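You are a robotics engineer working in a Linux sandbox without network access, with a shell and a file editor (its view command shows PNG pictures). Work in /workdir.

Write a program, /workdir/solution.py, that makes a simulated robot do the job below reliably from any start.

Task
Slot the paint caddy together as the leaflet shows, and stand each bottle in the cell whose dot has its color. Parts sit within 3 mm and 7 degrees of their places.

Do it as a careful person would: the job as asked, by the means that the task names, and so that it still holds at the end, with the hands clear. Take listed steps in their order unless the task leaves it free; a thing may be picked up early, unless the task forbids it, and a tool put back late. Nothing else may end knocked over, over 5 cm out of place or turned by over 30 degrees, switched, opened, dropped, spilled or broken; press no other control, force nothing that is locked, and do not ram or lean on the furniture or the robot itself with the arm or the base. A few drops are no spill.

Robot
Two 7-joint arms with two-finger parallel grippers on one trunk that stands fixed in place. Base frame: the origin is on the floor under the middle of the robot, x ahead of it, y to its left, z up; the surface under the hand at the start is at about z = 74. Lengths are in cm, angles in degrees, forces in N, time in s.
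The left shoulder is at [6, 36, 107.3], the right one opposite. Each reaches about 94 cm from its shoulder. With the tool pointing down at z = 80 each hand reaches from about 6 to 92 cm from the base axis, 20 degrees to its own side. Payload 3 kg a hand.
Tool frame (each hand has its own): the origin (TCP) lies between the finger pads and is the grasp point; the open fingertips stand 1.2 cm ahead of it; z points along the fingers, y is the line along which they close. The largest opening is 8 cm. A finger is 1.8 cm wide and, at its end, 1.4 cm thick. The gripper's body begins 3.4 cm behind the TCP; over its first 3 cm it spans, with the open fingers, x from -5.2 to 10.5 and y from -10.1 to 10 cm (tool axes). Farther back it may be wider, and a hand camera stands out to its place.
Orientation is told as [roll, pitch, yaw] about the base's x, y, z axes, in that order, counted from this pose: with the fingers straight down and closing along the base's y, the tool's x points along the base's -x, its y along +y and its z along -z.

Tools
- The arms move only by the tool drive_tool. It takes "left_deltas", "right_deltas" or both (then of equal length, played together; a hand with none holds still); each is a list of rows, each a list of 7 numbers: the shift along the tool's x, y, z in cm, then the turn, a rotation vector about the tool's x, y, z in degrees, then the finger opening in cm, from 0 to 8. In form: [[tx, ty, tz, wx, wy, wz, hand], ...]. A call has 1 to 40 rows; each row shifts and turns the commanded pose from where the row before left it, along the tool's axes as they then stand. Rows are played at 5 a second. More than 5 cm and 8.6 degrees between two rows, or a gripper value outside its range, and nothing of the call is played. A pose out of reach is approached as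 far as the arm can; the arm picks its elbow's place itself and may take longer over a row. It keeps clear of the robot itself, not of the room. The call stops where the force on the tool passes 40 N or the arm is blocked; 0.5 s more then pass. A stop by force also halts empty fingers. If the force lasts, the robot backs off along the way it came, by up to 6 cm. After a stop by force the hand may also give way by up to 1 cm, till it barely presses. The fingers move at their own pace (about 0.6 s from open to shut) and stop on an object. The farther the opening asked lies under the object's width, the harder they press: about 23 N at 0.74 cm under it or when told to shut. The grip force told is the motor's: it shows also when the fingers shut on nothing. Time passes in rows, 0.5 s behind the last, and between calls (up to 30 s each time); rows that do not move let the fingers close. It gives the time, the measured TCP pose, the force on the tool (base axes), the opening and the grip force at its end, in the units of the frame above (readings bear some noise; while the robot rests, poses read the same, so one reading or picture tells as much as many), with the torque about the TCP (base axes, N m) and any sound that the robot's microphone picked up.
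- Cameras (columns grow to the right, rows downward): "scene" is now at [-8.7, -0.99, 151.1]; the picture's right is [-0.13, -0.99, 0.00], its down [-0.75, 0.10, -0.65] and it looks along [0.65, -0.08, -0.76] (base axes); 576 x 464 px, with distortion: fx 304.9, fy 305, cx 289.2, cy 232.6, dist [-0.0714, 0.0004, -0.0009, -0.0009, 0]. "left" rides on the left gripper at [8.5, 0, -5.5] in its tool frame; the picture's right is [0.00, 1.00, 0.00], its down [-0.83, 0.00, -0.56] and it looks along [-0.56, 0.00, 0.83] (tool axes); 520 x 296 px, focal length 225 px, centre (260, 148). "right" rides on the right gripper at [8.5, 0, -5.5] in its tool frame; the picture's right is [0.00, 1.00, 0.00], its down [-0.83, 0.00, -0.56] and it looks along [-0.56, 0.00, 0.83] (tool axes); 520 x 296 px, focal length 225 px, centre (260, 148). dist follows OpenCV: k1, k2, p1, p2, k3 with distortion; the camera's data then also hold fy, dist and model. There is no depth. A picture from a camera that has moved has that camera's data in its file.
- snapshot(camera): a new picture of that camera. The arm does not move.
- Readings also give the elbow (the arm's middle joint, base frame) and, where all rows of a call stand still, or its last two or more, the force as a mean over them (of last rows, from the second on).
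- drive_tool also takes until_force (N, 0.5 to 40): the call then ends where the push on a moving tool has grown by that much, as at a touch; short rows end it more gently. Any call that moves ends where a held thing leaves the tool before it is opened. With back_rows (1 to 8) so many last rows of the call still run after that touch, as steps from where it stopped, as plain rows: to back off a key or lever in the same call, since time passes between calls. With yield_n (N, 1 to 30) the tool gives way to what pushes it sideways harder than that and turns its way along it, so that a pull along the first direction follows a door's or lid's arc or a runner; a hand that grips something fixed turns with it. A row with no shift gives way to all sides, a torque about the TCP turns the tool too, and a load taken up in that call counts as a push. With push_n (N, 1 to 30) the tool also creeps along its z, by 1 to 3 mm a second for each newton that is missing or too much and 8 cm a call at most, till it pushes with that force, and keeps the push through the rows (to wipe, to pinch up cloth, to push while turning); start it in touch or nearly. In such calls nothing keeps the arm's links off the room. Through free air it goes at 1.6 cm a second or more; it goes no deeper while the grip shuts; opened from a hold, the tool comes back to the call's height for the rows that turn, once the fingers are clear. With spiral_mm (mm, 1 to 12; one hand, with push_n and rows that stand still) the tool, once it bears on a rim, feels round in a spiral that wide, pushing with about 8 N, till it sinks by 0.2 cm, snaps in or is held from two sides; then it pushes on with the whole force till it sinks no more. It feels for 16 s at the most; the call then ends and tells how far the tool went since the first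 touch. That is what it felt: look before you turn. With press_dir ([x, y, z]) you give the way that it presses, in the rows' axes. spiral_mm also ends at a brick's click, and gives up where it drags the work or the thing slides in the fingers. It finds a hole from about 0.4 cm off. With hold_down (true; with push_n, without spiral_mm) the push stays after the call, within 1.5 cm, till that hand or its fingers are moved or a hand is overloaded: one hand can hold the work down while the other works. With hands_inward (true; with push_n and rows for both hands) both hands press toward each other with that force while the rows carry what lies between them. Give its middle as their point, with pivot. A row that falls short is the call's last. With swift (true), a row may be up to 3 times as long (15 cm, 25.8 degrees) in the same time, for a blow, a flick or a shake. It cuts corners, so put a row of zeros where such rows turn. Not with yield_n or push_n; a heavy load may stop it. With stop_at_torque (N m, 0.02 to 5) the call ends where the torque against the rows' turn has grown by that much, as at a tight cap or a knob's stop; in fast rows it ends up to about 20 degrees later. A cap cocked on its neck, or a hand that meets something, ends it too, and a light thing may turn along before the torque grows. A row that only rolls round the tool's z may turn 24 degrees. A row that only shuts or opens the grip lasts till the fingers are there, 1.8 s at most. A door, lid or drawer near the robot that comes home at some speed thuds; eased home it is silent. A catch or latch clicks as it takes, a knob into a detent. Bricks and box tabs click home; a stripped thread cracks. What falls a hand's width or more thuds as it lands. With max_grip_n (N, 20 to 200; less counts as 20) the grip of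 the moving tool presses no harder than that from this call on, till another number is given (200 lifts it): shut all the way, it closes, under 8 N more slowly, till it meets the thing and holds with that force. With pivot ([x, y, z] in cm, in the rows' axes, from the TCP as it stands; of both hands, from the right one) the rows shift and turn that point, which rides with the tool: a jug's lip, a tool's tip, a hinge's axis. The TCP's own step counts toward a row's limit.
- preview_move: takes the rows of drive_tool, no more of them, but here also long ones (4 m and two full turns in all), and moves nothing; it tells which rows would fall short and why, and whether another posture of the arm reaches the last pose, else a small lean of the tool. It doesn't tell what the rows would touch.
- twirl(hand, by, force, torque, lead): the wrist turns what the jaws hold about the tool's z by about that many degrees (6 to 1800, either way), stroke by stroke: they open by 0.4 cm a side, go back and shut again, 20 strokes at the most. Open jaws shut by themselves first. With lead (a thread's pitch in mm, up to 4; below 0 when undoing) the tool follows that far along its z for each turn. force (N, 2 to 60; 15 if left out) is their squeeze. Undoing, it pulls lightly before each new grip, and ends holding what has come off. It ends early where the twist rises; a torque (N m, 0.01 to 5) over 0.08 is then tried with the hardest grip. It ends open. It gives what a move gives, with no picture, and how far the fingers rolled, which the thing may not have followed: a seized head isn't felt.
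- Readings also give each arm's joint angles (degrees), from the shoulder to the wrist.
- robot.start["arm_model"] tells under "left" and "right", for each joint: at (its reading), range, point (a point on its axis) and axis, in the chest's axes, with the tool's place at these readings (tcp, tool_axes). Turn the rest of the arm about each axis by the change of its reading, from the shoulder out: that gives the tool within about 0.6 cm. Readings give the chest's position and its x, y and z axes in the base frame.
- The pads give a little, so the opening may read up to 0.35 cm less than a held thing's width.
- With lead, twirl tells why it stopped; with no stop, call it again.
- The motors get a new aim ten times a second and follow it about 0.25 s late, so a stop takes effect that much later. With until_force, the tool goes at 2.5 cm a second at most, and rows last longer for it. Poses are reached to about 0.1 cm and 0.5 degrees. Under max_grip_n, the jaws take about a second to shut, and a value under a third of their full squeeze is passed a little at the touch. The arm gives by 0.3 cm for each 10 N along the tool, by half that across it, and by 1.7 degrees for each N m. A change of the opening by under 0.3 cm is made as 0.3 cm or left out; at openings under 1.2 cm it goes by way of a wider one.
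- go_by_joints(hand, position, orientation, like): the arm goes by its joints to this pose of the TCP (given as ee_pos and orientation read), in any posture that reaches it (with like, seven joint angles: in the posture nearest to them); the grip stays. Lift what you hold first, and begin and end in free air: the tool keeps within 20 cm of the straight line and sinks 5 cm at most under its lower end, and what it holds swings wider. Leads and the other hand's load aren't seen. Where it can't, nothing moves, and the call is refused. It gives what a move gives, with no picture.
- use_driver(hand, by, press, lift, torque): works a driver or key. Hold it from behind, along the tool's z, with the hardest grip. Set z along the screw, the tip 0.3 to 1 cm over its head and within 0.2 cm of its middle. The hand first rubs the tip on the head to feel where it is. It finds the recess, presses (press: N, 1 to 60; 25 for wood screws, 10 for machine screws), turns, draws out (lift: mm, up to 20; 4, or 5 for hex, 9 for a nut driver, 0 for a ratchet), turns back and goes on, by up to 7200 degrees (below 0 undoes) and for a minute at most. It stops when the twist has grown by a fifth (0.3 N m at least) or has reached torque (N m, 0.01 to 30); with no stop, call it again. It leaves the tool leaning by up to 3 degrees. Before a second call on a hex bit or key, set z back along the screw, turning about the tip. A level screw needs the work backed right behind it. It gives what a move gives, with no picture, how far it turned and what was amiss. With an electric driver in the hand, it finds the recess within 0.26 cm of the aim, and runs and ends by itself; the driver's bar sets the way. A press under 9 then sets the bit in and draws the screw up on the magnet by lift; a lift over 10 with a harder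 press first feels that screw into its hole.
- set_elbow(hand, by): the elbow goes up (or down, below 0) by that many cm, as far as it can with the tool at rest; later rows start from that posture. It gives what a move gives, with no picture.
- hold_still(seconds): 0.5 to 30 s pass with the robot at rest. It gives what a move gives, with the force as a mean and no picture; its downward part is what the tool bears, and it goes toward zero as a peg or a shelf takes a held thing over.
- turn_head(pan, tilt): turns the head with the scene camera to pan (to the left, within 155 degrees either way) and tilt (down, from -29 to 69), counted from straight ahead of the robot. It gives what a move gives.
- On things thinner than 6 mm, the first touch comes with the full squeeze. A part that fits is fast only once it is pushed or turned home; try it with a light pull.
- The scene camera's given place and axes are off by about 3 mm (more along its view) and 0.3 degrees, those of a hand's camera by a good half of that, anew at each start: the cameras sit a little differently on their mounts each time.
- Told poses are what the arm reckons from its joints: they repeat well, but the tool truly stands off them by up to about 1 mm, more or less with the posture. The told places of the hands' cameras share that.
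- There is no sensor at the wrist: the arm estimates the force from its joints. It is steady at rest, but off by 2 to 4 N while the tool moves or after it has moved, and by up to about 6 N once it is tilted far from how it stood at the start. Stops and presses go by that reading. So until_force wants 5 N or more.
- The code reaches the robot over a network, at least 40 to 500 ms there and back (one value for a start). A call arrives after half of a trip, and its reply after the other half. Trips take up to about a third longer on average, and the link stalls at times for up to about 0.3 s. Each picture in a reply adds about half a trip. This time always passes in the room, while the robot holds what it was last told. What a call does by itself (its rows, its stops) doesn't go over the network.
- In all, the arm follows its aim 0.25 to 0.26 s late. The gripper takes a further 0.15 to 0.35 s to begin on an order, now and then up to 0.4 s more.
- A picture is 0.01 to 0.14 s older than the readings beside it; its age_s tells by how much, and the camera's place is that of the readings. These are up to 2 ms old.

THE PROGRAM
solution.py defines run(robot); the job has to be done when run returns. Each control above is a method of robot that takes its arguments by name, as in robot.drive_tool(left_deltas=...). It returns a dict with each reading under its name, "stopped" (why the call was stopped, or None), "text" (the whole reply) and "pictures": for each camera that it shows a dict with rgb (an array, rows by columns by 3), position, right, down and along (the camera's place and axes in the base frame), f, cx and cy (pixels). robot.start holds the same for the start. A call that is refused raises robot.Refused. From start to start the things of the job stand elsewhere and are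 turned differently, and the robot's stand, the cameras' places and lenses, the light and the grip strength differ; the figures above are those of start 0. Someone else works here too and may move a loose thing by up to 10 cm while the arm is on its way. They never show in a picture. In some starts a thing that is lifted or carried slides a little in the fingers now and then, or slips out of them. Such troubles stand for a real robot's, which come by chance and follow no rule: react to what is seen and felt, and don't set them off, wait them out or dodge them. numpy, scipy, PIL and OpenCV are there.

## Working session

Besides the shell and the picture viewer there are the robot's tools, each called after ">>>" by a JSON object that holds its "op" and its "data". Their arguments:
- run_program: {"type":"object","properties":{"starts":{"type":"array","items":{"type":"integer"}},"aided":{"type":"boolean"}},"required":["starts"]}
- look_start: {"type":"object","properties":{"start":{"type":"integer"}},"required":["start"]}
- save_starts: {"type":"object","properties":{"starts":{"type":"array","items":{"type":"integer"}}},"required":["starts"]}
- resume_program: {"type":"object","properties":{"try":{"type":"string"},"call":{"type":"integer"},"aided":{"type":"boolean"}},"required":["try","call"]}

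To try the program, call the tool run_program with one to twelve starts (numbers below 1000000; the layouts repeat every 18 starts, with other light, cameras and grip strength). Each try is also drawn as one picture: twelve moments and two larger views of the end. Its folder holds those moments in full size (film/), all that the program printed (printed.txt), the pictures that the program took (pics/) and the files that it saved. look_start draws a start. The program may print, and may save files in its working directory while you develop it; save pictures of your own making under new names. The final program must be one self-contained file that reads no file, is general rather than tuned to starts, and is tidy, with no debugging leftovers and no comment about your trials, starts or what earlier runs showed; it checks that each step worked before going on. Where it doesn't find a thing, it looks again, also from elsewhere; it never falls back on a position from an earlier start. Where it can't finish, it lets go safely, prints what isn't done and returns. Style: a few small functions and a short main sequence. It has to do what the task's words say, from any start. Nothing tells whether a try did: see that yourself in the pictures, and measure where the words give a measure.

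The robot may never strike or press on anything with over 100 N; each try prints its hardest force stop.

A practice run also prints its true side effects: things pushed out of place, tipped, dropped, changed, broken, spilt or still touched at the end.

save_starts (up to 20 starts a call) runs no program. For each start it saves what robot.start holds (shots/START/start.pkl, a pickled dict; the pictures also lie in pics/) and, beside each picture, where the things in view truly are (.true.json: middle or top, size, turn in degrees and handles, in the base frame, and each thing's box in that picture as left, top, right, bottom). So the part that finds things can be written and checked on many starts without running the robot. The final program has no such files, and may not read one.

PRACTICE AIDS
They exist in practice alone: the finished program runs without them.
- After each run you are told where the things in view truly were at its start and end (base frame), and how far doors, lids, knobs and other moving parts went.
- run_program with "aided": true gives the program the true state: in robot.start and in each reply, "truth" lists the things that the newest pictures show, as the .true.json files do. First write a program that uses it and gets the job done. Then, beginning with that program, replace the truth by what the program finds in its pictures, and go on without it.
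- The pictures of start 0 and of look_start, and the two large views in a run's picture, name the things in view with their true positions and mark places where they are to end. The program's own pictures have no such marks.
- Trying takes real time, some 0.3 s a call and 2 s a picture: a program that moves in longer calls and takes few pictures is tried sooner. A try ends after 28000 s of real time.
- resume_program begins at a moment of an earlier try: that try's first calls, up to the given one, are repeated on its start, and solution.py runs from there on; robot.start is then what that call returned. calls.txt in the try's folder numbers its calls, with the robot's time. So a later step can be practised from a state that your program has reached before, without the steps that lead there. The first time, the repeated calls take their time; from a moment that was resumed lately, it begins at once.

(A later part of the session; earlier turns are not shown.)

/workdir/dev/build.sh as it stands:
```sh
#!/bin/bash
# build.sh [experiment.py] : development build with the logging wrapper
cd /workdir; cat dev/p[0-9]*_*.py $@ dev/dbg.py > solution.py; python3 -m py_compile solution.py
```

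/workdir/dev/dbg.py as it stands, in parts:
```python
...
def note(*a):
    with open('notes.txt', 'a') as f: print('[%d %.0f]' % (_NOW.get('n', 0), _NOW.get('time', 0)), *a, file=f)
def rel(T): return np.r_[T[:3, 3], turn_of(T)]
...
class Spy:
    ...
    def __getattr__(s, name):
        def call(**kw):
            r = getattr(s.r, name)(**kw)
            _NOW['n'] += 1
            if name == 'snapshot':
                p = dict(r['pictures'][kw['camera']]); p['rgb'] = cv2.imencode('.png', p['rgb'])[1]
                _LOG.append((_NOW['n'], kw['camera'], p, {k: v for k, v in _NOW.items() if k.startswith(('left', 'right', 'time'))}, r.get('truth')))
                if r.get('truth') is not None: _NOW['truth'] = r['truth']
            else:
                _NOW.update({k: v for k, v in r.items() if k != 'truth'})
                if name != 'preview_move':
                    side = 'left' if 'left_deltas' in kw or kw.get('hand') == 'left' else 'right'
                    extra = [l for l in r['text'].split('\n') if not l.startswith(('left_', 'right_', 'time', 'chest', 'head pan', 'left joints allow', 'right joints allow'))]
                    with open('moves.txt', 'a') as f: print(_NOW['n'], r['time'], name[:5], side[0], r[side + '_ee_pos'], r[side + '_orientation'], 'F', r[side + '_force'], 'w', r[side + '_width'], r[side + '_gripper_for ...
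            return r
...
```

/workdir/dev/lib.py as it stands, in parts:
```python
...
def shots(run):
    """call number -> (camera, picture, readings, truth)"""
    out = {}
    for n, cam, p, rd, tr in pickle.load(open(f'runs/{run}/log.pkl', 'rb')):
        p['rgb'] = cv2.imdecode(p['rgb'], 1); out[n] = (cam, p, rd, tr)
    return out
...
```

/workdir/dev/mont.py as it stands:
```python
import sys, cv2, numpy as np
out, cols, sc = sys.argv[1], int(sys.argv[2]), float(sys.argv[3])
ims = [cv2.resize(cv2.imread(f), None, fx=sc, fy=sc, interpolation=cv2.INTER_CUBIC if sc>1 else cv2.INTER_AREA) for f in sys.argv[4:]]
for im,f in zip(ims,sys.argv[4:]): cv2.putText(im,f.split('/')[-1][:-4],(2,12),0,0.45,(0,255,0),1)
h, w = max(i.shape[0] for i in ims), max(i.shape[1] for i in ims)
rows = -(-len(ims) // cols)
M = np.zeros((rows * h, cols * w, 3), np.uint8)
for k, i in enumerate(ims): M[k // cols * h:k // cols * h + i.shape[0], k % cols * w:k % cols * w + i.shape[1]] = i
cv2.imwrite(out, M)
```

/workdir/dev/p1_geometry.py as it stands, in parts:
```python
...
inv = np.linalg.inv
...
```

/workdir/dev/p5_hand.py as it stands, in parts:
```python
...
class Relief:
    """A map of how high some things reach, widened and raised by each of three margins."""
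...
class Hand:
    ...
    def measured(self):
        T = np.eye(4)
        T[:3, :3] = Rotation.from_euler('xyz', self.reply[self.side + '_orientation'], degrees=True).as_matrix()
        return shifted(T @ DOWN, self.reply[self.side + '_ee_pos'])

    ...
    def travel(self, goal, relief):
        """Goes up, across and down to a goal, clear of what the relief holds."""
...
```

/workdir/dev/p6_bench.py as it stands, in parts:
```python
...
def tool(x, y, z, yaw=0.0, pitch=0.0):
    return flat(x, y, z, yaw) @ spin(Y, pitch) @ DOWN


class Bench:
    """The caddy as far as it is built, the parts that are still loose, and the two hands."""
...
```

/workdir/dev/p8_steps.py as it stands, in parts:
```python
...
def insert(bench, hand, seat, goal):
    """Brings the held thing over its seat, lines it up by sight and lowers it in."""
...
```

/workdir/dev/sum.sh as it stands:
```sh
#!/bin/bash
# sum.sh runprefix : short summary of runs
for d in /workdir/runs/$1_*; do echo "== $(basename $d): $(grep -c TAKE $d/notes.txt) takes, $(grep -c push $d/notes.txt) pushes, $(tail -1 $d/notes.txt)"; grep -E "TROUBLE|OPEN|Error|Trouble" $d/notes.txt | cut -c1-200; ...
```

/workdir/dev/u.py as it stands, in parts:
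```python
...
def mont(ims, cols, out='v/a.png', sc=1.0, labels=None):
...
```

```bash
cd /workdir; dev/sum.sh 011; grep -vE "caddy|seen|grip \[.*\] 0" runs/011_start0/notes.txt | sed -n 9,60p | cut -c1-170; echo; grep -v find runs/011_start2/notes.txt | head -12 | cut -c1-220; echo;  grep -E "TAKE|push|track|caddy" runs/011_start7/notes.txt | head -14 | cut -c1-200
```

```text
== 011_start0: 9 takes, 15 pushes, [211 391] wall 287 cpu 28
[210 389] TROUBLE the handle does not go into its place
== 011_start2: 0 takes, 0 pushes, [93 248] wall 167 cpu 64
[37 76] TROUBLE no hand can move the bottle as it should
[59 139] TROUBLE no hand can move the bottle as it should
[81 202] TROUBLE no hand can move the bottle as it should
    raise Trouble(f'the {self.side} hand was stopped on its way')
<run_path>.Trouble: the left hand was stopped on its way
== 011_start4: 6 takes, 6 pushes, [195 411] wall 281 cpu 76
[76 162] TROUBLE the divider slipped out of the fingers
[150 290] TROUBLE a divider was not found
[172 329] TROUBLE a divider was not found
[195 411] OPEN 14
== 011_start7: 1 takes, 6 pushes, [83 162] wall 123 cpu 25
[82 160] TROUBLE the divider does not go into its place
[37 77] paints [(9, -16, -40), (6, -10, -19), (8, 8, -45), (5, -12, -32), (1, 10, -32), (7, -9, -46), (4, 0, -24), (2, -12, -5), (3, -4, -18), (0, 23, -33)] [0.14 0.05 0.
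[37 77] TAKE divider [-7.72 23.    1.47] left cost 3.4 grip [ 0.  0.  5.  0. -0.  0.] pick [-0. -0.  0.  0.] put [ 0.  0. -0.  0.] 75.5
[47 116]   track [0. 0.] [-0.    0.    0.    0.05 -0.07  0.1 ] 0.61 0.76 err [ 0.08 -0.01 -0.02] tilt 0
[49 118]   track [0. 0.] [ 0.   -0.    0.   -0.   -0.08  0.11] 0.62 0.76 err [0.04 0.04 0.  ] tilt 0
[51 122]   push [0 0 0] True left 0.04 [-1.4, -0.1, 0.0]
[53 125] TAKE divider [-7.67 18.53  1.41] left cost 3.4 grip [ 2.  0.  5.  0. -0.  0.] pick [-0. -0.  0.  0.] put [ 0. -0.  0.  0.] 75.5
[62 140]   track [0. 0.] [ 0.01  0.   -0.    0.03  0.03  0.05] 0.65 0.77 err [0.08 0.   0.05] tilt 0
[64 142]   track [0. 0.] [0.   0.   0.02 0.03 0.11 0.05] 0.62 0.77 err [ 0.03 -0.05  0.03] tilt 0
[66 146]   push [0 0 0] True left 0.00 [-1.1, 0.1, 0.4]
[68 149] TAKE divider [-7.66 27.58  1.43] left cost 3.3 grip [ 0.  0.  5.  0. -0.  0.] pick [ 0. -0.  0.  0.] put [   0.   -0.    0. -180.] 75.5
[77 168]   track [0. 0.] [-0.    0.    0.01  0.01 -0.06  0.11] 0.60 0.73 err [0.09 0.08 0.09] tilt 0
[79 170]   track [0. 0.] [-0.    0.   -0.    0.01 -0.01  0.15] 0.58 0.73 err [0.07 0.02 0.01] tilt 1
[81 174]   push [0 0 0] True left -0.02 [-1.4, 0.4, 0.5]
[83 177] TAKE divider [ 7.29 27.53  1.45] left cost 3.4 grip [ 0.  0.  5.  0. -0.  0.] pick [ 0. -0.  0. -0.] put [-0.  0.  0.  0.] 75.5
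[92 195]   track [0. 0.] [-0.01  0.    0.01 -0.03 -0.14  0.12] 0.56 0.69 err [ 0.13 -0.07 -0.01] tilt 1
[94 197]   track [0. 0.] [-0.01  0.01  0.01  0.03 -0.18  0.1 ] 0.53 0.65 err [ 0.08 -0.    0.06] tilt 1
[96 200]   push [0 0 0] True left 0.01 [-1.7, -2.3, -1.3]
[98 204] TAKE divider [ 7.3  23.06  1.46] left cost 3.3 grip [ 0.  0.  5.  0. -0.  0.] pick [ 0. -0.  0.  0.] put [-0. -0.  0.  0.] 75.5
[107 218]   track [0. 0.] [ 0.    0.01  0.    0.08 -0.03  0.05] 0.57 0.72 err [ 0.12 -0.04 -0.03] tilt 0
[109 220]   track [0. 0.] [ 0.    0.01  0.01  0.08 -0.23  0.05] 0.57 0.70 err [ 0.05 -0.01 -0.03] tilt 0
[111 223]   push [0 0 0] True left 0.04 [-0.8, 0.3, 1.8]
[113 226] TAKE divider [ 7.29 18.59  1.47] left cost 2.8 grip [ 0.  0.  5.  0. -0.  0.] pick [ 0. -0.  0. -0.] put [ 0. -0.  0.  0.] 75.5
[122 239]   track [0.16 0.  ] [ 0.01  0.01 -0.16  0.1  -0.13  0.1 ] 0.57 0.75 err [ 0.07 -0.03  0.03] tilt 0
[124 241]   track [0.16 0.  ] [ 0.01  0.01 -0.13  0.09 -0.31  0.07] 0.59 0.74 err [ 0.12 -0.03  0.03] tilt 0
[126 245]   push [0 0 0] True left -0.02 [-2.9, -0.2, 1.7]
[128 248] TAKE side [ 0.52 32.05  1.1 ] left cost 4.6 grip [-9.  0.  4.  0. -0.  0.] pick [ 0. -0.  0.  0.] put [  0.  -0.   0. -90.] 76.3
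[137 264]   track [-0.16  0.  ] [-0.01  0.01  0.14  0.05 -0.15  0.05] 0.53 0.77 err [ 0.04 -0.03  0.16] tilt 1
[139 266]   track [0. 0.] [-0.    0.   -0.01  0.03 -0.17  0.  ] 0.45 0.64 err [-0.01 -0.08  0.01] tilt 1
[141 272]   push [0 0 0] False left -0.30 [-1.9, 0.4, 3.4]
[143 275] TAKE side [ 0.52 36.48  1.07] left cost 2.9 grip [ 0.  0.  4.  0. -0.  0.] pick [ 0. -0.  0.  0.] put [  0.  -0.   0. -90.] 76.3
[152 292]   track [0.24 0.  ] [ 0.   -0.01 -0.17  0.01  0.41  0.04] 0.53 0.81 err [-0.04  0.09 -0.09] tilt 0
[154 294]   track [0.08 0.  ] [-0.   -0.   -0.05  0.01  0.2   0.05] 0.54 0.79 err [-0.01  0.19 -0.02] tilt 1
[156 299]   push [0 0 0] True left 2.16 [-1.1, -0.5, 0.0]
[158 301]   track [0.08 0.  ] [-0.   -0.01 -0.03  0.02  0.33  0.05] 0.52 0.79 err [0.01 0.09 0.01] tilt 0
[160 302]   track [0.08 0.  ] [-0.   -0.01 -0.03  0.02  0.3   0.05] 0.53 0.79 err [0.   0.11 0.05] tilt 0
[162 309]   push [0 0 0] True left -0.05 [-0.8, 0.4, 0.9]
[164 312] TAKE handle [12.94 -3.11  5.95] right cost 2.3 grip [ 0.  0. 14.  0. -0.  0.] pick [ 0. -0.  0. 91.] put [-0. -0.  0. 90.] 76.4
[174 332]   track [0.24 0.  ] [ 0.   -0.01 -0.25  0.04  0.19  0.01] 0.31 0.41 err [-0.04 -0.88 -0.13] tilt 0
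[176 334]   track [0.24 0.  ] [-0.   -0.01 -0.25  0.02 -0.03  0.01] 0.33 0.40 err [ 0.   -0.94 -0.12] tilt 0
[178 339]   push [0 0 0] True left 2.43 [-1.4, -0.4, -0.6]
[180 341]   track [0.24 1.  ] [-0.24 -0.02 -0.26 -0.01  1.05 -0.01] 0.33 0.44 err [-0.03 -1.   -0.05] tilt 0
[182 343]   track [0.4 1. ] [-0.25 -0.01 -0.4   0.06  1.01 -0.02] 0.29 0.42 err [-0.05 -1.05 -0.31] tilt 1
[184 348]   push [0 0 0] True left 2.12 [-1.8, 0.9, 0.3]
[186 350]   track [ 0.4 -6. ] [ 1.44  0.   -0.34  0.04 -5.94 -0.16] 0.32 0.39 err [-0.03 -0.08 -0.23] tilt 0
[188 352]   track [ 0.4 -6. ] [ 1.49  0.   -0.34  0.07 -5.92 -0.17] 0.33 0.44 err [ 0.01 -0.12 -0.25] tilt 7
[190 358]   push [0.   0.14 0.  ] True left 0.47 [-1.2, -1.3, -3.1]
[192 360]   track [  0.4 -10. ] [  2.43  -0.    -0.19  -0.01 -10.05  -0.14] 0.35 0.47 err [ 0.01 -0.03 -0.18] tilt 3
[194 362]   track [  0.56 -10.  ] [ 2.5  -0.   -0.35  0.03 -9.91 -0.23] 0.30 0.37 err [-0.08 -0.02 -0.4 ] tilt 7
[196 368]   push [ 0.   -0.14  0.  ] True left 0.31 [0.1, -0.3, -0.5]
[198 370]   track [  0.56 -15.  ] [  3.67   0.    -0.08   0.1  -14.88  -0.21] 0.40 0.44 err [-0.04  0.04 -0.4 ] tilt 3
[200 372]   track [  0.72 -15.  ] [  3.76   0.    -0.23   0.09 -14.97  -0.27] 0.35 0.30 err [-0.07 -0.02 -0.5 ] tilt 8
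[202 378]   push [0.24 0.   0.  ] True left 0.40 [-2.9, -1.2, -0.1]

[4 5] base [59.6  -4.9  75.99  0.    0.   -0.01] 0.9238580187374554
[11 24] mount [-0.04 -0.09  0.03 -0.04  0.12  0.09] base [59.4  -5.05 76.3   0.    0.   -0.02] 0.9717444803674715
[18 42] mount [-0.08 -0.05 -0.23 -0.09 -0.07 -0.02] base [59.37 -4.95 76.3   0.    0.   -0.05] 0.9487042457099558
[37 76] paints [(5, -16, 1), (7, -1, -47), (1, -12, -26), (0, -11, -6), (4, 0, -18), (6, -6, -19), (2, -3, -28), (3, 3, -25), (9, 22, -29), (8, 3, -48)] [0.08 0.17 0.11 0.1  0.11 0.08 0.19 0.03 0.12 0.17]
[37 76] TROUBLE no hand can move the bottle as it should
[59 139] paints [(5, -16, 1), (7, -1, -47), (1, -12, -26), (4, 0, -18), (0, -11, -6), (6, -6, -19), (2, -3, -28), (3, 3, -25), (9, 22, -29), (8, 3, -48)] [0.08 0.16 0.12 0.11 0.02 0.08 0.19 0.03 0.12 0.16]
[59 139] TROUBLE no hand can move the bottle as it should
[81 202] paints [(5, -16, 1), (7, -1, -47), (6, -6, -19), (4, 0, -18), (1, -12, -26), (0, -11, -6), (2, -3, -28), (3, 3, -25), (9, 22, -29), (8, 3, -48)] [0.06 0.17 0.07 0.11 0.11 0.06 0.19 0.03 0.12 0.17]
[81 202] TROUBLE no hand can move the bottle as it should
[93 248]    views = [self.look_from(hand, x + shift, y - shift, z, yaw, pitch) for hand, x, y, z, yaw, pitch in (
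             ~~~~~~~~~~~~~~^^^^^^^^^^^^^^^^^^^^^^^^^^^^^^^^^^^^^^^^^^^
  File "solution.py", line 705, in look_from

[37 80] TAKE divider [-7.74 18.56  1.5 ] right cost 4.8 grip [ 0.  0.  5.  0. 12.  0.] pick [ -0. -12.   0. 180.] put [ 0. 12. -0. -0.] 75.5
[46 123]   caddy [-0.02  0.25  0.01 -0.01  0.13  0.04] 0.96 n 540
[46 123]   track [0.08 0.  ] [-0.01  0.01 -0.08  0.03 -0.02 -0.01] 0.19 0.29 err [ 0.77  0.09 -0.08] tilt 1
[48 125]   caddy [ 0.02  0.01  0.   -0.03  0.1  -0.01] 0.95 n 467
[48 125]   track [-0.08  0.  ] [-0.02  0.01  0.09 -0.03 -0.19  0.03] 0.22 0.34 err [0.7  0.09 0.09] tilt 0
[50 128]   push [0 0 0] True left 0.77 [0.7, -1.2, 0.9]
[52 130]   caddy [ 0.01  0.02  0.02 -0.08  0.08 -0.02] 0.95 n 452
[52 130]   track [-0.08  7.  ] [-0.59  0.01  0.13  0.05  6.96 -0.03] 0.18 0.31 err [0.57 0.13 0.05] tilt 3
[54 131]   caddy [-0.07 -0.    0.04 -0.02  0.17  0.04] 0.96 n 455
[54 131]   track [0.08 7.  ] [-0.59  0.   -0.03  0.02  6.9  -0.  ] 0.22 0.29 err [0.59 0.07 0.02] tilt 5
[56 135]   push [0 0 0] True left 0.68 [-1.1, -1.8, 0.2]
[58 136]   caddy [ 0.01 -0.01  0.02 -0.05  0.11 -0.01] 0.96 n 463
[58 136]   track [ 0.08 14.  ] [-1.18  0.02  0.06  0.08 13.93 -0.23] 0.28 0.44 err [ 0.53  0.08 -0.19] tilt 2
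[60 138]   caddy [ 0.01 -0.01  0.01 -0.    0.13  0.  ] 0.95 n 459
```

```bash
cd /workdir; tail -2 runs/011_start2/moves.txt | cut -c1-420; grep -E "seen|grip \[" runs/011_start7/notes.txt runs/011_start0/notes.txt | grep -v TAKE| cut -c17-200; grep -B3 "left the tool" runs/011_start4/moves.txt | cut -c1-150; cat > dev/t_pic.py <<'E'
import sys; sys.path.insert(0,'dev')
from lib import *
# t_pic.py scale cols run:call ...
ims=[]; labs=[]; C={}
for a in sys.argv[3:]:
    r,n=a.split(':'); 
    if r not in C: C[r]=shots(r)
    n=min(C[r],key=lambda k:abs(k-int(n))); im=C[r][n][1]['rgb'].astype(float)
    ims.append(np.clip(im*(120/max(im.mean(),60)),0,255).astype(np.uint8)); labs.append(f'{r}:{n}')
mont(ims,int(sys.argv[2]),sc=float(sys.argv[1]),labels=labs)
E
python3 dev/t_pic.py 1.5 2 011_start7:39 011_start7:46 011_start0:167 011_start0:174
```

```text
91 244.5 drive l [59.34, 26.92, 99.96] [0.1, 0.4, -80.3] F [0.3, -1.4, 1.8] w 8.0 0.1  
93 248.0 drive l [40.89, 40.02, 108.53] [0.0, -0.4, -11.1] F [-1.4, 0.6, 0.6] w 8.0 0.0  the left forearm leant on something, up to 39 N stops so far: 1 stopped in row 13 (left hand): the arm was blocked; the commanded pose is now the measured one
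notes.txt:[39 109]   seen [-0.94  0.17 -0.   -0.    0.    0.35] 0.43 0.58 err [-1.02  0.06  0.1 ] tilt 0
notes.txt:[43 114]   grip [ 0.01  0.01 -0.01  0.22  0.04 -0.03] 0.54 err [-0.97  0.08  0.07] tilt 0
notes.txt:[40 105]   seen [-0.04 -0.06 -0.    0.   -0.   -0.08] 0.45 0.67 err [ 0.02 -0.01  0.07] tilt 0
notes.txt:[44 110]   grip [ 0.09 -0.01 -0.07  0.21 -0.26 -0.05] 0.58 err [ 0.09 -0.07  0.01] tilt 0
notes.txt:[55 130]   seen [-0.07 -0.07  0.07 -0.    0.   -0.21] 0.51 0.72 err [-0.01 -0.02  0.11] tilt 0
notes.txt:[59 135]   grip [ 0.03 -0.03 -0.04  0.11 -0.23  0.06] 0.54 err [0.04 0.05 0.05] tilt 0
notes.txt:[70 154]   seen [ 0.02 -0.06 -0.05  0.   -0.   -0.12] 0.49 0.68 err [ 0.09 -0.01  0.02] tilt 0
notes.txt:[74 159]   grip [ 0.   -0.02 -0.04  0.19 -0.01  0.03] 0.58 err [ 0.09 -0.03  0.03] tilt 0
notes.txt:[85 184]   seen [-0.04 -0.08  0.    0.   -0.    0.2 ] 0.40 0.68 err [0.01 0.   0.08] tilt 0
notes.txt:[89 189]   grip [ 0.05 -0.01 -0.09  0.35 -0.25  0.01] 0.58 err [0.08 0.01 0.05] tilt 0
notes.txt:[100 207]   seen [-0.02 -0.1   0.02  0.   -0.    0.06] 0.48 0.66 err [ 0.03 -0.02  0.1 ] tilt 0
notes.txt:[104 212]   grip [ 0.08 -0.03 -0.03  0.05 -0.32  0.02] 0.58 err [ 0.09 -0.04  0.01] tilt 0
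notes.txt:[115 229]   seen [-0.02 -0.08 -0.03  0.   -0.    0.13] 0.44 0.72 err [0.04 0.   0.02] tilt 0
notes.txt:[119 235]   grip [-0.03 -0.02  0.06  0.26  0.05  0.07] 0.58 err [ 0.1  -0.03  0.16] tilt 0
notes.txt:[130 252]   seen [-0.03 -0.02 -0.    0.   -0.   -0.04] 0.67 0.86 err [0.02 0.03 0.11] tilt 0
notes.txt:[134 257]   grip [ 0.15 -0.01 -0.02  0.04 -0.17  0.14] 0.58 err [0.15 0.03 0.08] tilt 0
notes.txt:[145 280]   seen [-0.14 -0.06  0.04  0.   -0.   -0.05] 0.72 0.88 err [-0.1  -0.    0.15] tilt 0
notes.txt:[149 285]   grip [ 0.   -0.03 -0.04  0.03 -0.03  0.14] 0.58 err [-0.09 -0.05  0.04] tilt 0
notes.txt:[167 322]   seen [ 0.88  0.01 -0.01  0.   -0.   -0.55] 0.51 0.58 err [-0.03 -0.83  0.1 ] tilt 0
notes.txt:[171 327]   grip [-0.03  0.01  0.   -0.22 -0.01  0.23] 0.58 err [-0.03 -0.91  0.14] tilt 0
72 157.3 drive l [61.82, 18.53, 79.74] [0.1, -0.2, 0.0] F [-1.0, 1.4, -1.1] w 2.56 0.0 {'until_force': 10} 
73 158.5 drive l [61.83, 18.53, 79.75] [0.1, -0.3, 0.0] F [-0.8, 1.6, -0.9] w 0.57 28.4  
75 160.5 drive l [61.8, 18.56, 81.74] [0.1, -0.2, 0.0] F [0.6, 1.5, -1.6] w 0.57 28.3  
76 161.9 drive l [64.78, 10.49, 83.16] [0.3, 0.1, 0.0] F [2.0, 4.3, 1.4] w 0.0 21.8  stopped in row 5 (left hand): the held thing left the tool; the c
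```

View /workdir/v/a.png

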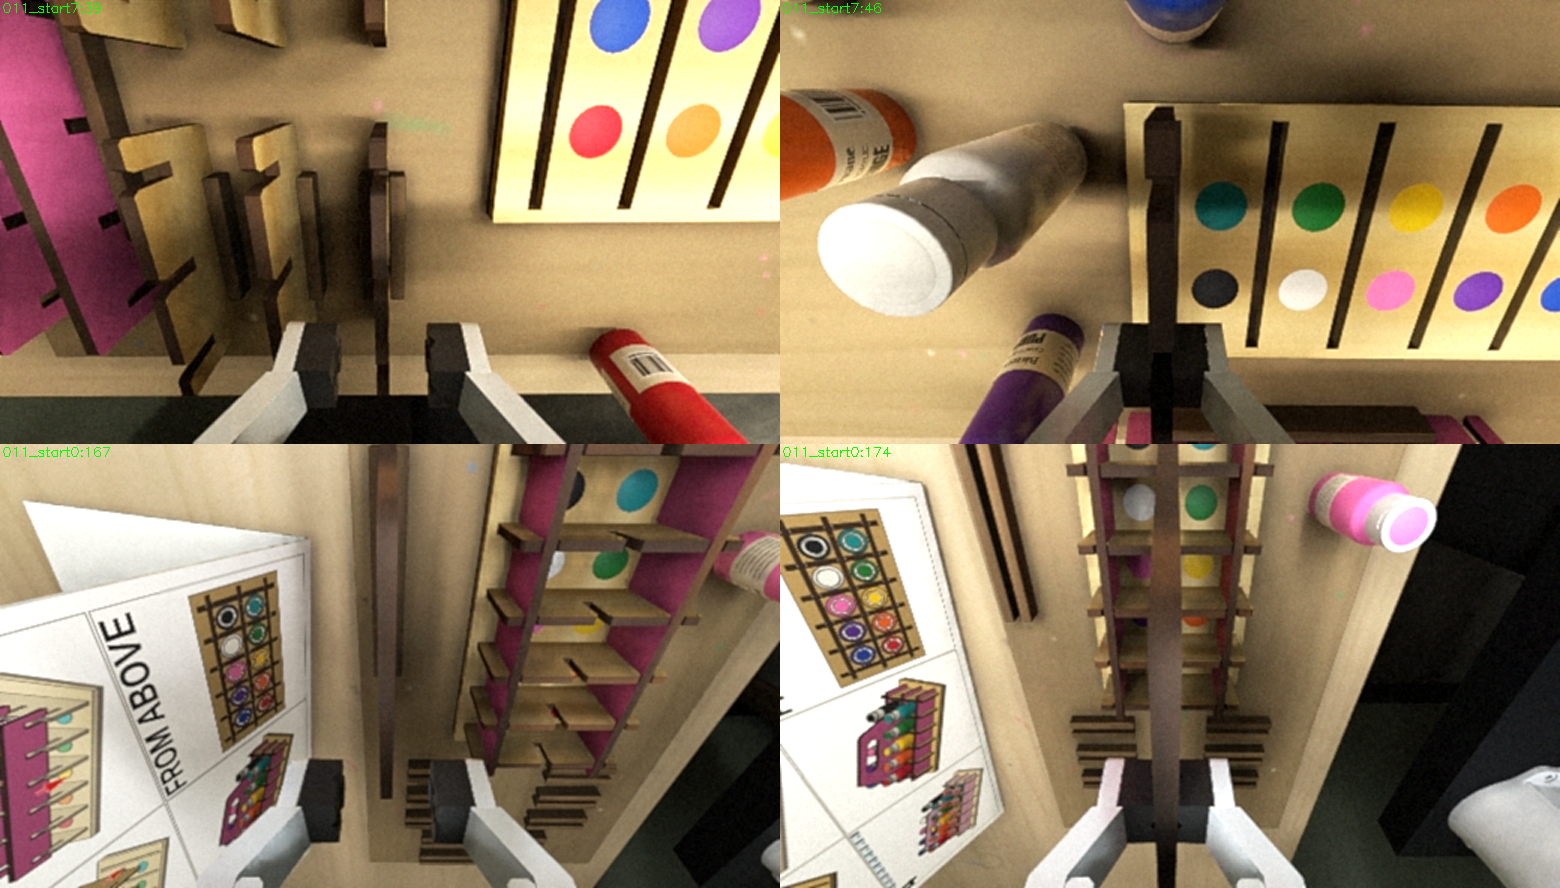

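```bash
cd /workdir; python3 - <<'E'
import sys; sys.path.insert(0,'dev')
from lib import *
S=shots('011_start2')
for n,(cam,p,rd,tr) in S.items():
    if cam=='left' or n%3==0: print(n,cam[0],np.round(rd[cam+'_ee_pos']),round(rd[cam+'_orientation'][2]),'elbow',np.round(rd[cam+'_elbow']),np.round(rd[cam+'_joint angles']))
E
ls runs/011_start2/film; python3 dev/mont.py v/a.png 2 1.0 runs/011_start2/film/11*.png runs/011_start2/film/10*.png
```

```text
3 l [ 46.  24. 112.] 0 elbow [  0.  37. 139.] [ 16. -25.   0. 137.   0.  68.  17.]
9 r [54. -5. 96.] 80 elbow [  8. -12. 129.] [-76. -43. 101. 118.  48.  63. -78.]
14 l [25. 23. 97.] 64 elbow [-21.  18. 106.] [-20. -99.  61. 174.  62. 102.  49.]
16 l [53. -5. 96.] -80 elbow [  8.   9. 125.] [-78. -53. 104. 104.  55.  71. -71.]
18 l [53. -5. 96.] 0 elbow [  7.   6. 121.] [-76. -62.  97. 103.  64.  78.   5.]
20 l [ 55.  -3. 100.] 0 elbow [  5.   7. 122.] [-72. -63.  91. 108.  64.  71.   2.]
22 l [ 59.  19. 100.] 75 elbow [ 13.   7. 122.] [-87. -65.  85. 116.  65.  83.  52.]
24 l [ 55.  22. 100.] 0 elbow [  9.  10. 127.] [-79. -53.  83. 126.  56.  73. -23.]
26 l [ 59.  27. 100.] -80 elbow [ 14.  17. 133.] [-90. -36.  92. 123.  41.  63. -99.]
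33 r [ 63. -29. 104.] 0 elbow [ 18. -15. 130.] [-99. -45.  91. 111.  47.  74. -24.]
42 l [ 55.  -3. 100.] 0 elbow [  6.   9. 126.] [-73. -51.  98. 109.  52.  62.   8.]
44 l [ 59.  19. 100.] 75 elbow [ 13.  10. 126.] [-86. -53.  89. 117.  56.  75.  56.]
46 l [ 55.  22. 100.] 0 elbow [ 10.  15. 132.] [-77. -39.  86. 128.  44.  64. -15.]
48 l [ 59.  27. 100.] -80 elbow [ 15.  25. 137.] [-93. -19. 100. 124.  24.  55. -88.]
51 r [ 47.  -5. 104.] 0 elbow [  3.  -7. 122.] [-69. -66.  78. 115.  62. 100.  -6.]
57 r [ 63. -47. 104.] 0 elbow [ 25. -17. 126.] [-118.  -55.   87.  109.   56.   82.  -46.]
64 l [ 55.  -3. 100.] 0 elbow [  7.  11. 128.] [-74. -45. 102. 110.  47.  58.  11.]
66 l [ 59.  19. 100.] 75 elbow [ 13.  12. 128.] [-86. -49.  91. 117.  52.  72.  58.]
68 l [ 55.  22. 100.] 0 elbow [ 10.  18. 134.] [-76. -32.  86. 129.  38.  60. -12.]
70 l [ 59.  27. 100.] -80 elbow [ 15.  27. 137.] [-96. -14. 104. 125.  17.  53. -83.]
75 r [ 47. -27. 104.] 0 elbow [  9.  -6. 119.] [-81. -74.  69. 131.  58. 103. -36.]
81 r [ 49. -47. 104.] 0 elbow [ 22. -11. 121.] [-107.  -69.   72.  128.   54.   96.  -58.]
86 l [ 55.  -3. 100.] 0 elbow [  8.  14. 131.] [-76. -38. 107. 111.  38.  53.  15.]
88 l [ 60.  19. 100.] 75 elbow [ 13.  14. 130.] [-87. -42.  94. 118.  46.  67.  61.]
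90 l [ 55.  22. 100.] 0 elbow [ 11.  22. 137.] [-74. -23.  87. 130.  29.  55.  -5.]
92 l [ 59.  27. 100.] -80 elbow [ 15.  29. 138.] [-100.  -11.  108.  125.   13.   52.  -80.]
00_0s.png
01_11s.png
02_28s.png
03_44s.png
04_60s.png
05_73s.png
06_115s.png
07_130s.png
08_161s.png
09_182s.png
10_224s.png
11_248s.png
```

View /workdir/v/a.png

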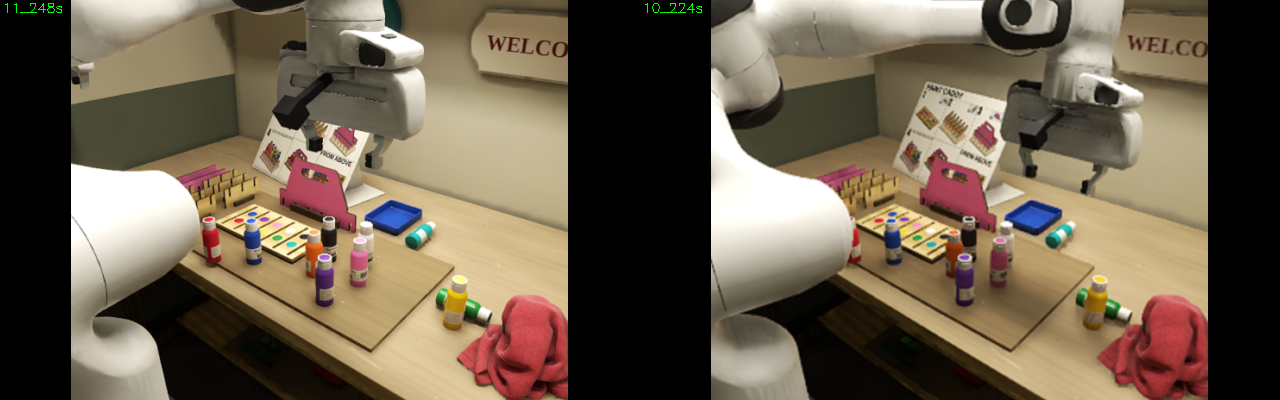

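```bash
cd /workdir; python3 - <<'E'
import sys; sys.path.insert(0,'dev')
from lib import *
for r in ('011_start0','011_start7','010_start9'):
  S=shots(r); last=-9
  for n,(cam,p,rd,tr) in S.items():
    if n-last>(16 if n>37 else 5): last=n; print(r[-1],n,cam[0],np.round(rd[cam+'_ee_pos']).astype(int),round(rd[cam+'_orientation'][2]),'elb',np.round(rd[cam+'_elbow']).astype(int),np.round(rd[cam+'_joint angles']).astype(int))
E
```

```text
0 3 l [ 46  24 112] 0 elb [  0  36 139] [  8 -25   8 137   3  68  14]
0 9 r [48  0 96] 80 elb [  5 -12 130] [-66 -42  99 120  48  62 -72]
0 16 l [48  0 96] -80 elb [  3  10 128] [-64 -49  95 120  55  67 -76]
0 22 l [ 54  24 100] 75 elb [ 10   7 122] [-81 -64  79 128  64  82  46]
0 29 r [ 43   0 104] 0 elb [  0 -11 127] [-58 -54  81 117  54  91   5]
0 35 r [ 58 -42 104] 0 elb [ 17 -19 133] [-100  -39   83  122   42   69  -36]
0 55 l [49 19 85] 1 elb [  8   9 126] [-76 -52 103 138  70  55 -23]
0 74 l [47 28 80] 0 elb [ 12  10 126] [-87 -50 111 145  79  46 -40]
0 92 l [54  2 84] 0 elb [ 11   7 121] [-84 -59 112 113  67  61  -4]
0 109 l [54  7 82] 0 elb [ 11   7 121] [-84 -59 113 118  70  58 -10]
0 130 l [46 32 84] 0 elb [ 12  11 128] [-84 -48 100 149  71  50 -42]
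0 149 l [55 36 79] 0 elb [ 22  12 123] [-110  -54  115  132   74   50  -48]
0 167 r [67 -3 94] 90 elb [ 21 -12 123] [-108  -52  120   87   48   69  -87]
0 186 r [54  0 96] 90 elb [ 10 -13 130] [-81 -39 109 112  44  61 -82]
0 204 r [55  0 96] 90 elb [ 11 -10 127] [-83 -48 109 102  33  71 -73]
7 3 l [ 46  24 112] 0 elb [  0  36 139] [ 11 -25   5 137   2  68  15]
7 9 r [69 -5 96] 80 elb [ 31 -32 128] [ -2  38  35  88 -24  62 -40]
7 16 l [68 -5 96] -80 elb [ 33  26 124] [ 11  48  34  71 -27  69 -34]
7 22 l [ 74  19 100] 75 elb [ 29  31 130] [ 9 32  7 84 -4 64 91]
7 29 r [ 62  -5 104] 0 elb [ 26 -30 133] [ 6 25 26 90 -6 76 32]
7 35 r [ 76 -47 104] 0 elb [ 29 -42 130] [-20  32  14  79  -8  70  -5]
7 52 r [ 74 -16  82] -1 elb [ 36 -30 118] [ 8 56 11 69 -6 68 19]
7 70 r [ 74 -16  82] 0 elb [ 33 -30 124] [ 10  45   8  92 -12  39  24]
9 3 l [ 46  24 112] 0 elb [  0  38 139] [ 17 -25   0 137   0  68  17]
9 9 r [58 -5 96] 80 elb [ 24 -33 134] [ -7  22  40 112 -18  52 -38]
9 16 l [59 -5 96] -80 elb [ 28  29 130] [  3  34  41  97 -25  58 -27]
9 22 l [ 64  19 100] 75 elb [ 21  33 136] [  6  14  11 111  -4  55  94]
9 29 r [ 52  -5 104] 0 elb [ 18 -31 137] [  2   9  32 112   1  69  34]
9 35 r [ 68 -47 104] 0 elb [ 22 -40 135] [-23  16  14 102  -4  62  -7]
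9 52 r [54 18 85] -180 elb [ 32 -21 120] [  19   55   40   80  -38   58 -113]
9 71 r [55 13 80] 180 elb [ 34 -24 120] [  14   55   38   89  -42   50 -112]
9 90 l [65 -7 84] 0 elb [ 33  24 121] [ 17  52  27  80 -26  54  49]
9 107 l [64 -3 82] 0 elb [ 33  26 122] [ 12  49  27  88 -28  49  49]
9 128 l [71 14 85] 0 elb [ 33  33 125] [ -2  44  25  92 -23  49  32]
9 147 l [56 27 79] 0 elb [ 27  39 132] [-15  27  22 134 -25  23  28]
9 164 l [65 32 84] 0 elb [ 28  39 131] [-16  28  21 118 -17  36  16]
```

```bash
cd /workdir; sed -i "s/'w', r\[side + '_width'\], r\[side + '_gripper_force'\], /'w', r[side + '_width'], r[side + '_gripper_force'], 'E', np.round(r[side + '_elbow']).astype(int), /" dev/dbg.py; cat > dev/e8.py <<'E'
def run(robot):
    b = Bench(robot); L, R = b.hands; rel0 = Relief([], 90)
    def st(h, tag): note(tag, h.side[0], h.measured[:3, 3].round(), 'elb', np.round(h.reply[h.side + '_elbow']), np.round(h.reply[h.side + '_joint angles']))
    def up(h, by=25):
        h.reply = robot.set_elbow(hand=h.side, by=by); st(h, '  up'); note('    ', [l for l in h.reply['text'].split('\n') if not l.startswith(('left_', 'right_', 'time', 'chest', 'head pan'))], rel(inv(h.pose) @ h.measured))
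    R.travel(tool(46, -40, 112), rel0); st(R, 'go')
    for g in (tool(46, 24, 112), tool(48, 0, 96, -80), tool(48, 0, 96, 50), tool(54, 24, 100, 75), tool(50, 27, 100), tool(54, 32, 100, -80), tool(38, 42, 110), tool(47, 20, 95), tool(54, -10, 95)):
        L.travel(g, rel0); st(L, 'go'); up(L)
    L.reply = robot.go_by_joints(hand='left', position=[45., 42., 106.], orientation=[0., 0., 0.], like=[-8., -25., 0., 140., 0., 65., -8.]); st(L, 'joints'); L.pose = L.measured
    for g in (tool(48, 0, 96, -80), tool(45, 42, 106), tool(70, 10, 96), tool(45, 42, 106)):
        L.travel(g, rel0); st(L, 'go')
    r = robot.preview_move(left_deltas=[[0, 0, 3., 0, 0, 0, 8]]); note(r)
E
dev/build.sh dev/e8.py
```

```text
(no output)
```

>>> {"op": "run_program", "data": {"starts": [0], "aided": true}}

```text
start 0: the program ran to its end; ended at 66 s after 25 calls; force stops 0; side effects: none; picture: runs/012_start0/film.png
truly, at the start (base frame, cm): short caddy divider middle [46.7, 18.5, 77.7], turned 0.0 degrees; short caddy divider middle [61.7, 18.5, 77.7], turned 0.0 degrees; short caddy divider middle [46.7, 23.0, 77.7], turned 0.0 degrees; short caddy divider middle [61.7, 23.0, 77.7], turned 0.0 degrees; short caddy divider middle [46.7, 27.5, 77.7], turned 0.0 degrees; short caddy divider middle [61.7, 27.5, 77.7], turned 0.0 degrees; long caddy side middle [54.9, 32.0, 77.3], turned 0.0 degrees; long caddy side middle [54.9, 36.5, 77.3], turned 0.0 degrees; caddy handle panel middle [67.4, -3.0, 82.2], turned -90.0 degrees; sealed red acrylic bottle middle [42.7, -32.4, 79.9], turned 81.0 degrees; sealed orange acrylic bottle middle [44.4, -19.0, 79.9], turned -86.0 degrees; sealed yellow acrylic bottle middle [45.8, -46.1, 79.0], turned -1.0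 degrees; sealed green acrylic bottle middle [62.1, -45.3, 79.0], turned -7.0 degrees; sealed teal acrylic bottle middle [38.3, -39.6, 79.9], turned 95.0 degrees; sealed blue acrylic bottle middle [77.8, -32.7, 75.7], turned -91.0 degrees; sealed purple acrylic bottle middle [64.3, -32.0, 79.9], turned 13.0 degrees
truly, at the end (base frame, cm): short caddy divider middle [46.7, 18.5, 77.7], turned 0.0 degrees; short caddy divider middle [61.7, 18.5, 77.7], turned 0.0 degrees; short caddy divider middle [46.7, 23.0, 77.7], turned 0.0 degrees; short caddy divider middle [61.7, 23.0, 77.7], turned 0.0 degrees; short caddy divider middle [46.7, 27.5, 77.7], turned 0.0 degrees; short caddy divider middle [61.7, 27.5, 77.7], turned 0.0 degrees; long caddy side middle [54.9, 32.0, 77.3], turned 0.0 degrees; long caddy side middle [54.9, 36.5, 77.3], turned 0.0 degrees; caddy handle panel middle [67.4, -3.0, 82.2], turned -90.0 degrees; sealed red acrylic bottle middle [42.7, -32.4, 79.9], turned 81.0 degrees; sealed orange acrylic bottle middle [44.4, -19.0, 79.9], turned -86.0 degrees; sealed yellow acrylic bottle middle [45.8, -46.1, 79.0], turned -1.0 degrees; sealed green acrylic bottle middle [62.1, -45.3, 79.0], turned -7.0 degrees; sealed teal acrylic bottle middle [38.3, -39.6, 79.9], turned 95.0 degrees; sealed blue acrylic bottle middle [77.8, -32.7, 75.7], turned -91.0 degrees; sealed purple acrylic bottle middle [64.3, -32.0, 79.9], turned 13.0 degrees
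```

```bash
cd /workdir; cut -c1-330 runs/012_start0/notes.txt
```

```text
[1 3] go r [ 46. -40. 112.] elb [ -2. -37. 139.] [ -0. -28.  -5. 139.  -2.  68.  -4.]
[2 5] go l [ 46.  24. 112.] elb [  0.  36. 139.] [  8. -25.   8. 137.   3.  68.  14.]
[3 6]   up l [ 46.  24. 112.] elb [  0.  36. 139.] [  8. -25.   8. 137.   3.  68.  14.]
[3 6]      ['left hand out of reach, approached as far as the arm can: row 1'] [-0.02  0.07  0.07  0.    0.    0.  ]
[4 10] go l [48.  0. 96.] elb [ 17.  29. 137.] [ 24.   9.  17. 125.  -4.  46. -37.]
[5 11]   up l [48.  0. 96.] elb [ 17.  29. 137.] [ 24.   9.  17. 125.  -4.  46. -37.]
[5 11]      ['left hand out of reach, approached as far as the arm can: row 1'] [ 0.01  0.   -0.01 -0.1  -0.    0.1 ]
[6 16] go l [48.  0. 96.] elb [ 16.  28. 137.] [ 33.   9.   8. 125.  -1.  46.  92.]
[7 17]   up l [48.  0. 96.] elb [ 16.  28. 137.] [ 33.   9.   8. 125.  -1.  46.  92.]
[7 17]      ['left hand out of reach, approached as far as the arm can: row 1'] [-0.05  0.02  0.03  0.2   0.2  -0.1 ]
[8 20] go l [ 54.  24. 100.] elb [ 12.  35. 139.] [ 19.  -4.  -5. 134.  -0.  49.  89.]
[9 22]   up l [ 54.  24. 100.] elb [ 12.  35. 139.] [ 19.  -4.  -5. 134.  -0.  49.  89.]
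[9 22]      ['left hand out of reach, approached as far as the arm can: row 1'] [-0.01 -0.04  0.01  0.2   0.2   0.1 ]
[10 25] go l [ 50.  27. 100.] elb [  8.  37. 140.] [ 21. -11. -10. 143.  -2.  48.  13.]
[11 26]   up l [ 50.  27. 100.] elb [  8.  37. 140.] [ 21. -11. -10. 143.  -2.  48.  13.]
[11 26]      ['left hand out of reach, approached as far as the arm can: row 1'] [-0.13 -0.03  0.06  0.2   0.    0.2 ]
[12 30] go l [ 54.  32. 100.] elb [ 11.  37. 140.] [ 24.  -6. -19. 137.  -2.  49. -74.]
[13 31]   up l [ 54.  32. 100.] elb [ 11.  37. 140.] [ 24.  -6. -19. 137.  -2.  49. -74.]
[13 31]      ['left hand out of reach, approached as far as the arm can: row 1'] [-0.04  0.1   0.02  0.   -0.1   0.1 ]
[14 35] go l [ 38.  42. 110.] elb [-10.  39. 136.] [  3. -43. -12. 152.  -9.  70.  -3.]
[15 36]   up l [ 38.  42. 110.] elb [-10.  39. 136.] [  3. -43. -12. 152.  -9.  70.  -3.]
[15 36]      ['left hand out of reach, approached as far as the arm can: row 1'] [-0.08 -0.01  0.08  0.1   0.    0.1 ]
[16 39] go l [47. 20. 95.] elb [ 10.  34. 140.] [ 16.  -7.   5. 147.   1.  40.  20.]
[17 40]   up l [47. 20. 95.] elb [ 10.  34. 140.] [ 16.  -7.   5. 147.   1.  40.  20.]
[17 40]      ['left hand out of reach, approached as far as the arm can: row 1'] [ 0.04 -0.03  0.13  0.1   0.    0.1 ]
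[18 44] go l [ 54. -10.  95.] elb [ 24.  23. 132.] [32. 28. 14. 99. -8. 54. 48.]
[19 45]   up l [ 54. -10.  95.] elb [ 24.  23. 132.] [32. 28. 14. 99. -8. 54. 48.]
[19 45]      ['left hand out of reach, approached as far as the arm can: row 1'] [-0.01 -0.02  0.06  0.1   0.    0.1 ]
[20 48] joints l [ 45.  42. 106.] elb [ -0.  35. 139.] [ -8. -26.  -0. 147.  -0.  59.  -9.]
[21 52] go l [48. -0. 96.] elb [ 17.  29. 137.] [ 20.   9.  20. 125.  -4.  46. -36.]
[22 57] go l [ 45.  42. 106.] elb [ -0.  35. 139.] [ -8. -26.  -1. 147.  -1.  60.  -8.]
[23 61] go l [70. 10. 96.] elb [ 29.  29. 130.] [12. 32. 13. 90. -8. 59. 27.]
[24 65] go l [ 45.  42. 106.] elb [ -0.  35. 139.] [ -9. -26.   0. 147.  -0.  60.  -9.]
[25 65] {'stopped': None, 'text': 'every row is in reach', 'every row is in reach': '', 'truth': [{'name': 'short caddy divider', 'centre': [46.7, 18.5, 77.7], 'size': [11.8, 0.6, 5.6], 'yaw': 0.0, 'tilt': 0, 'foot_top_z': [74.9, 80.5]}, {'name': 'short caddy divider', 'centre': [61.7, 18.5, 77.7], 'size': [11.8, 0.6, 5.6], 'yaw
[25 65] wall 25 cpu 1
```

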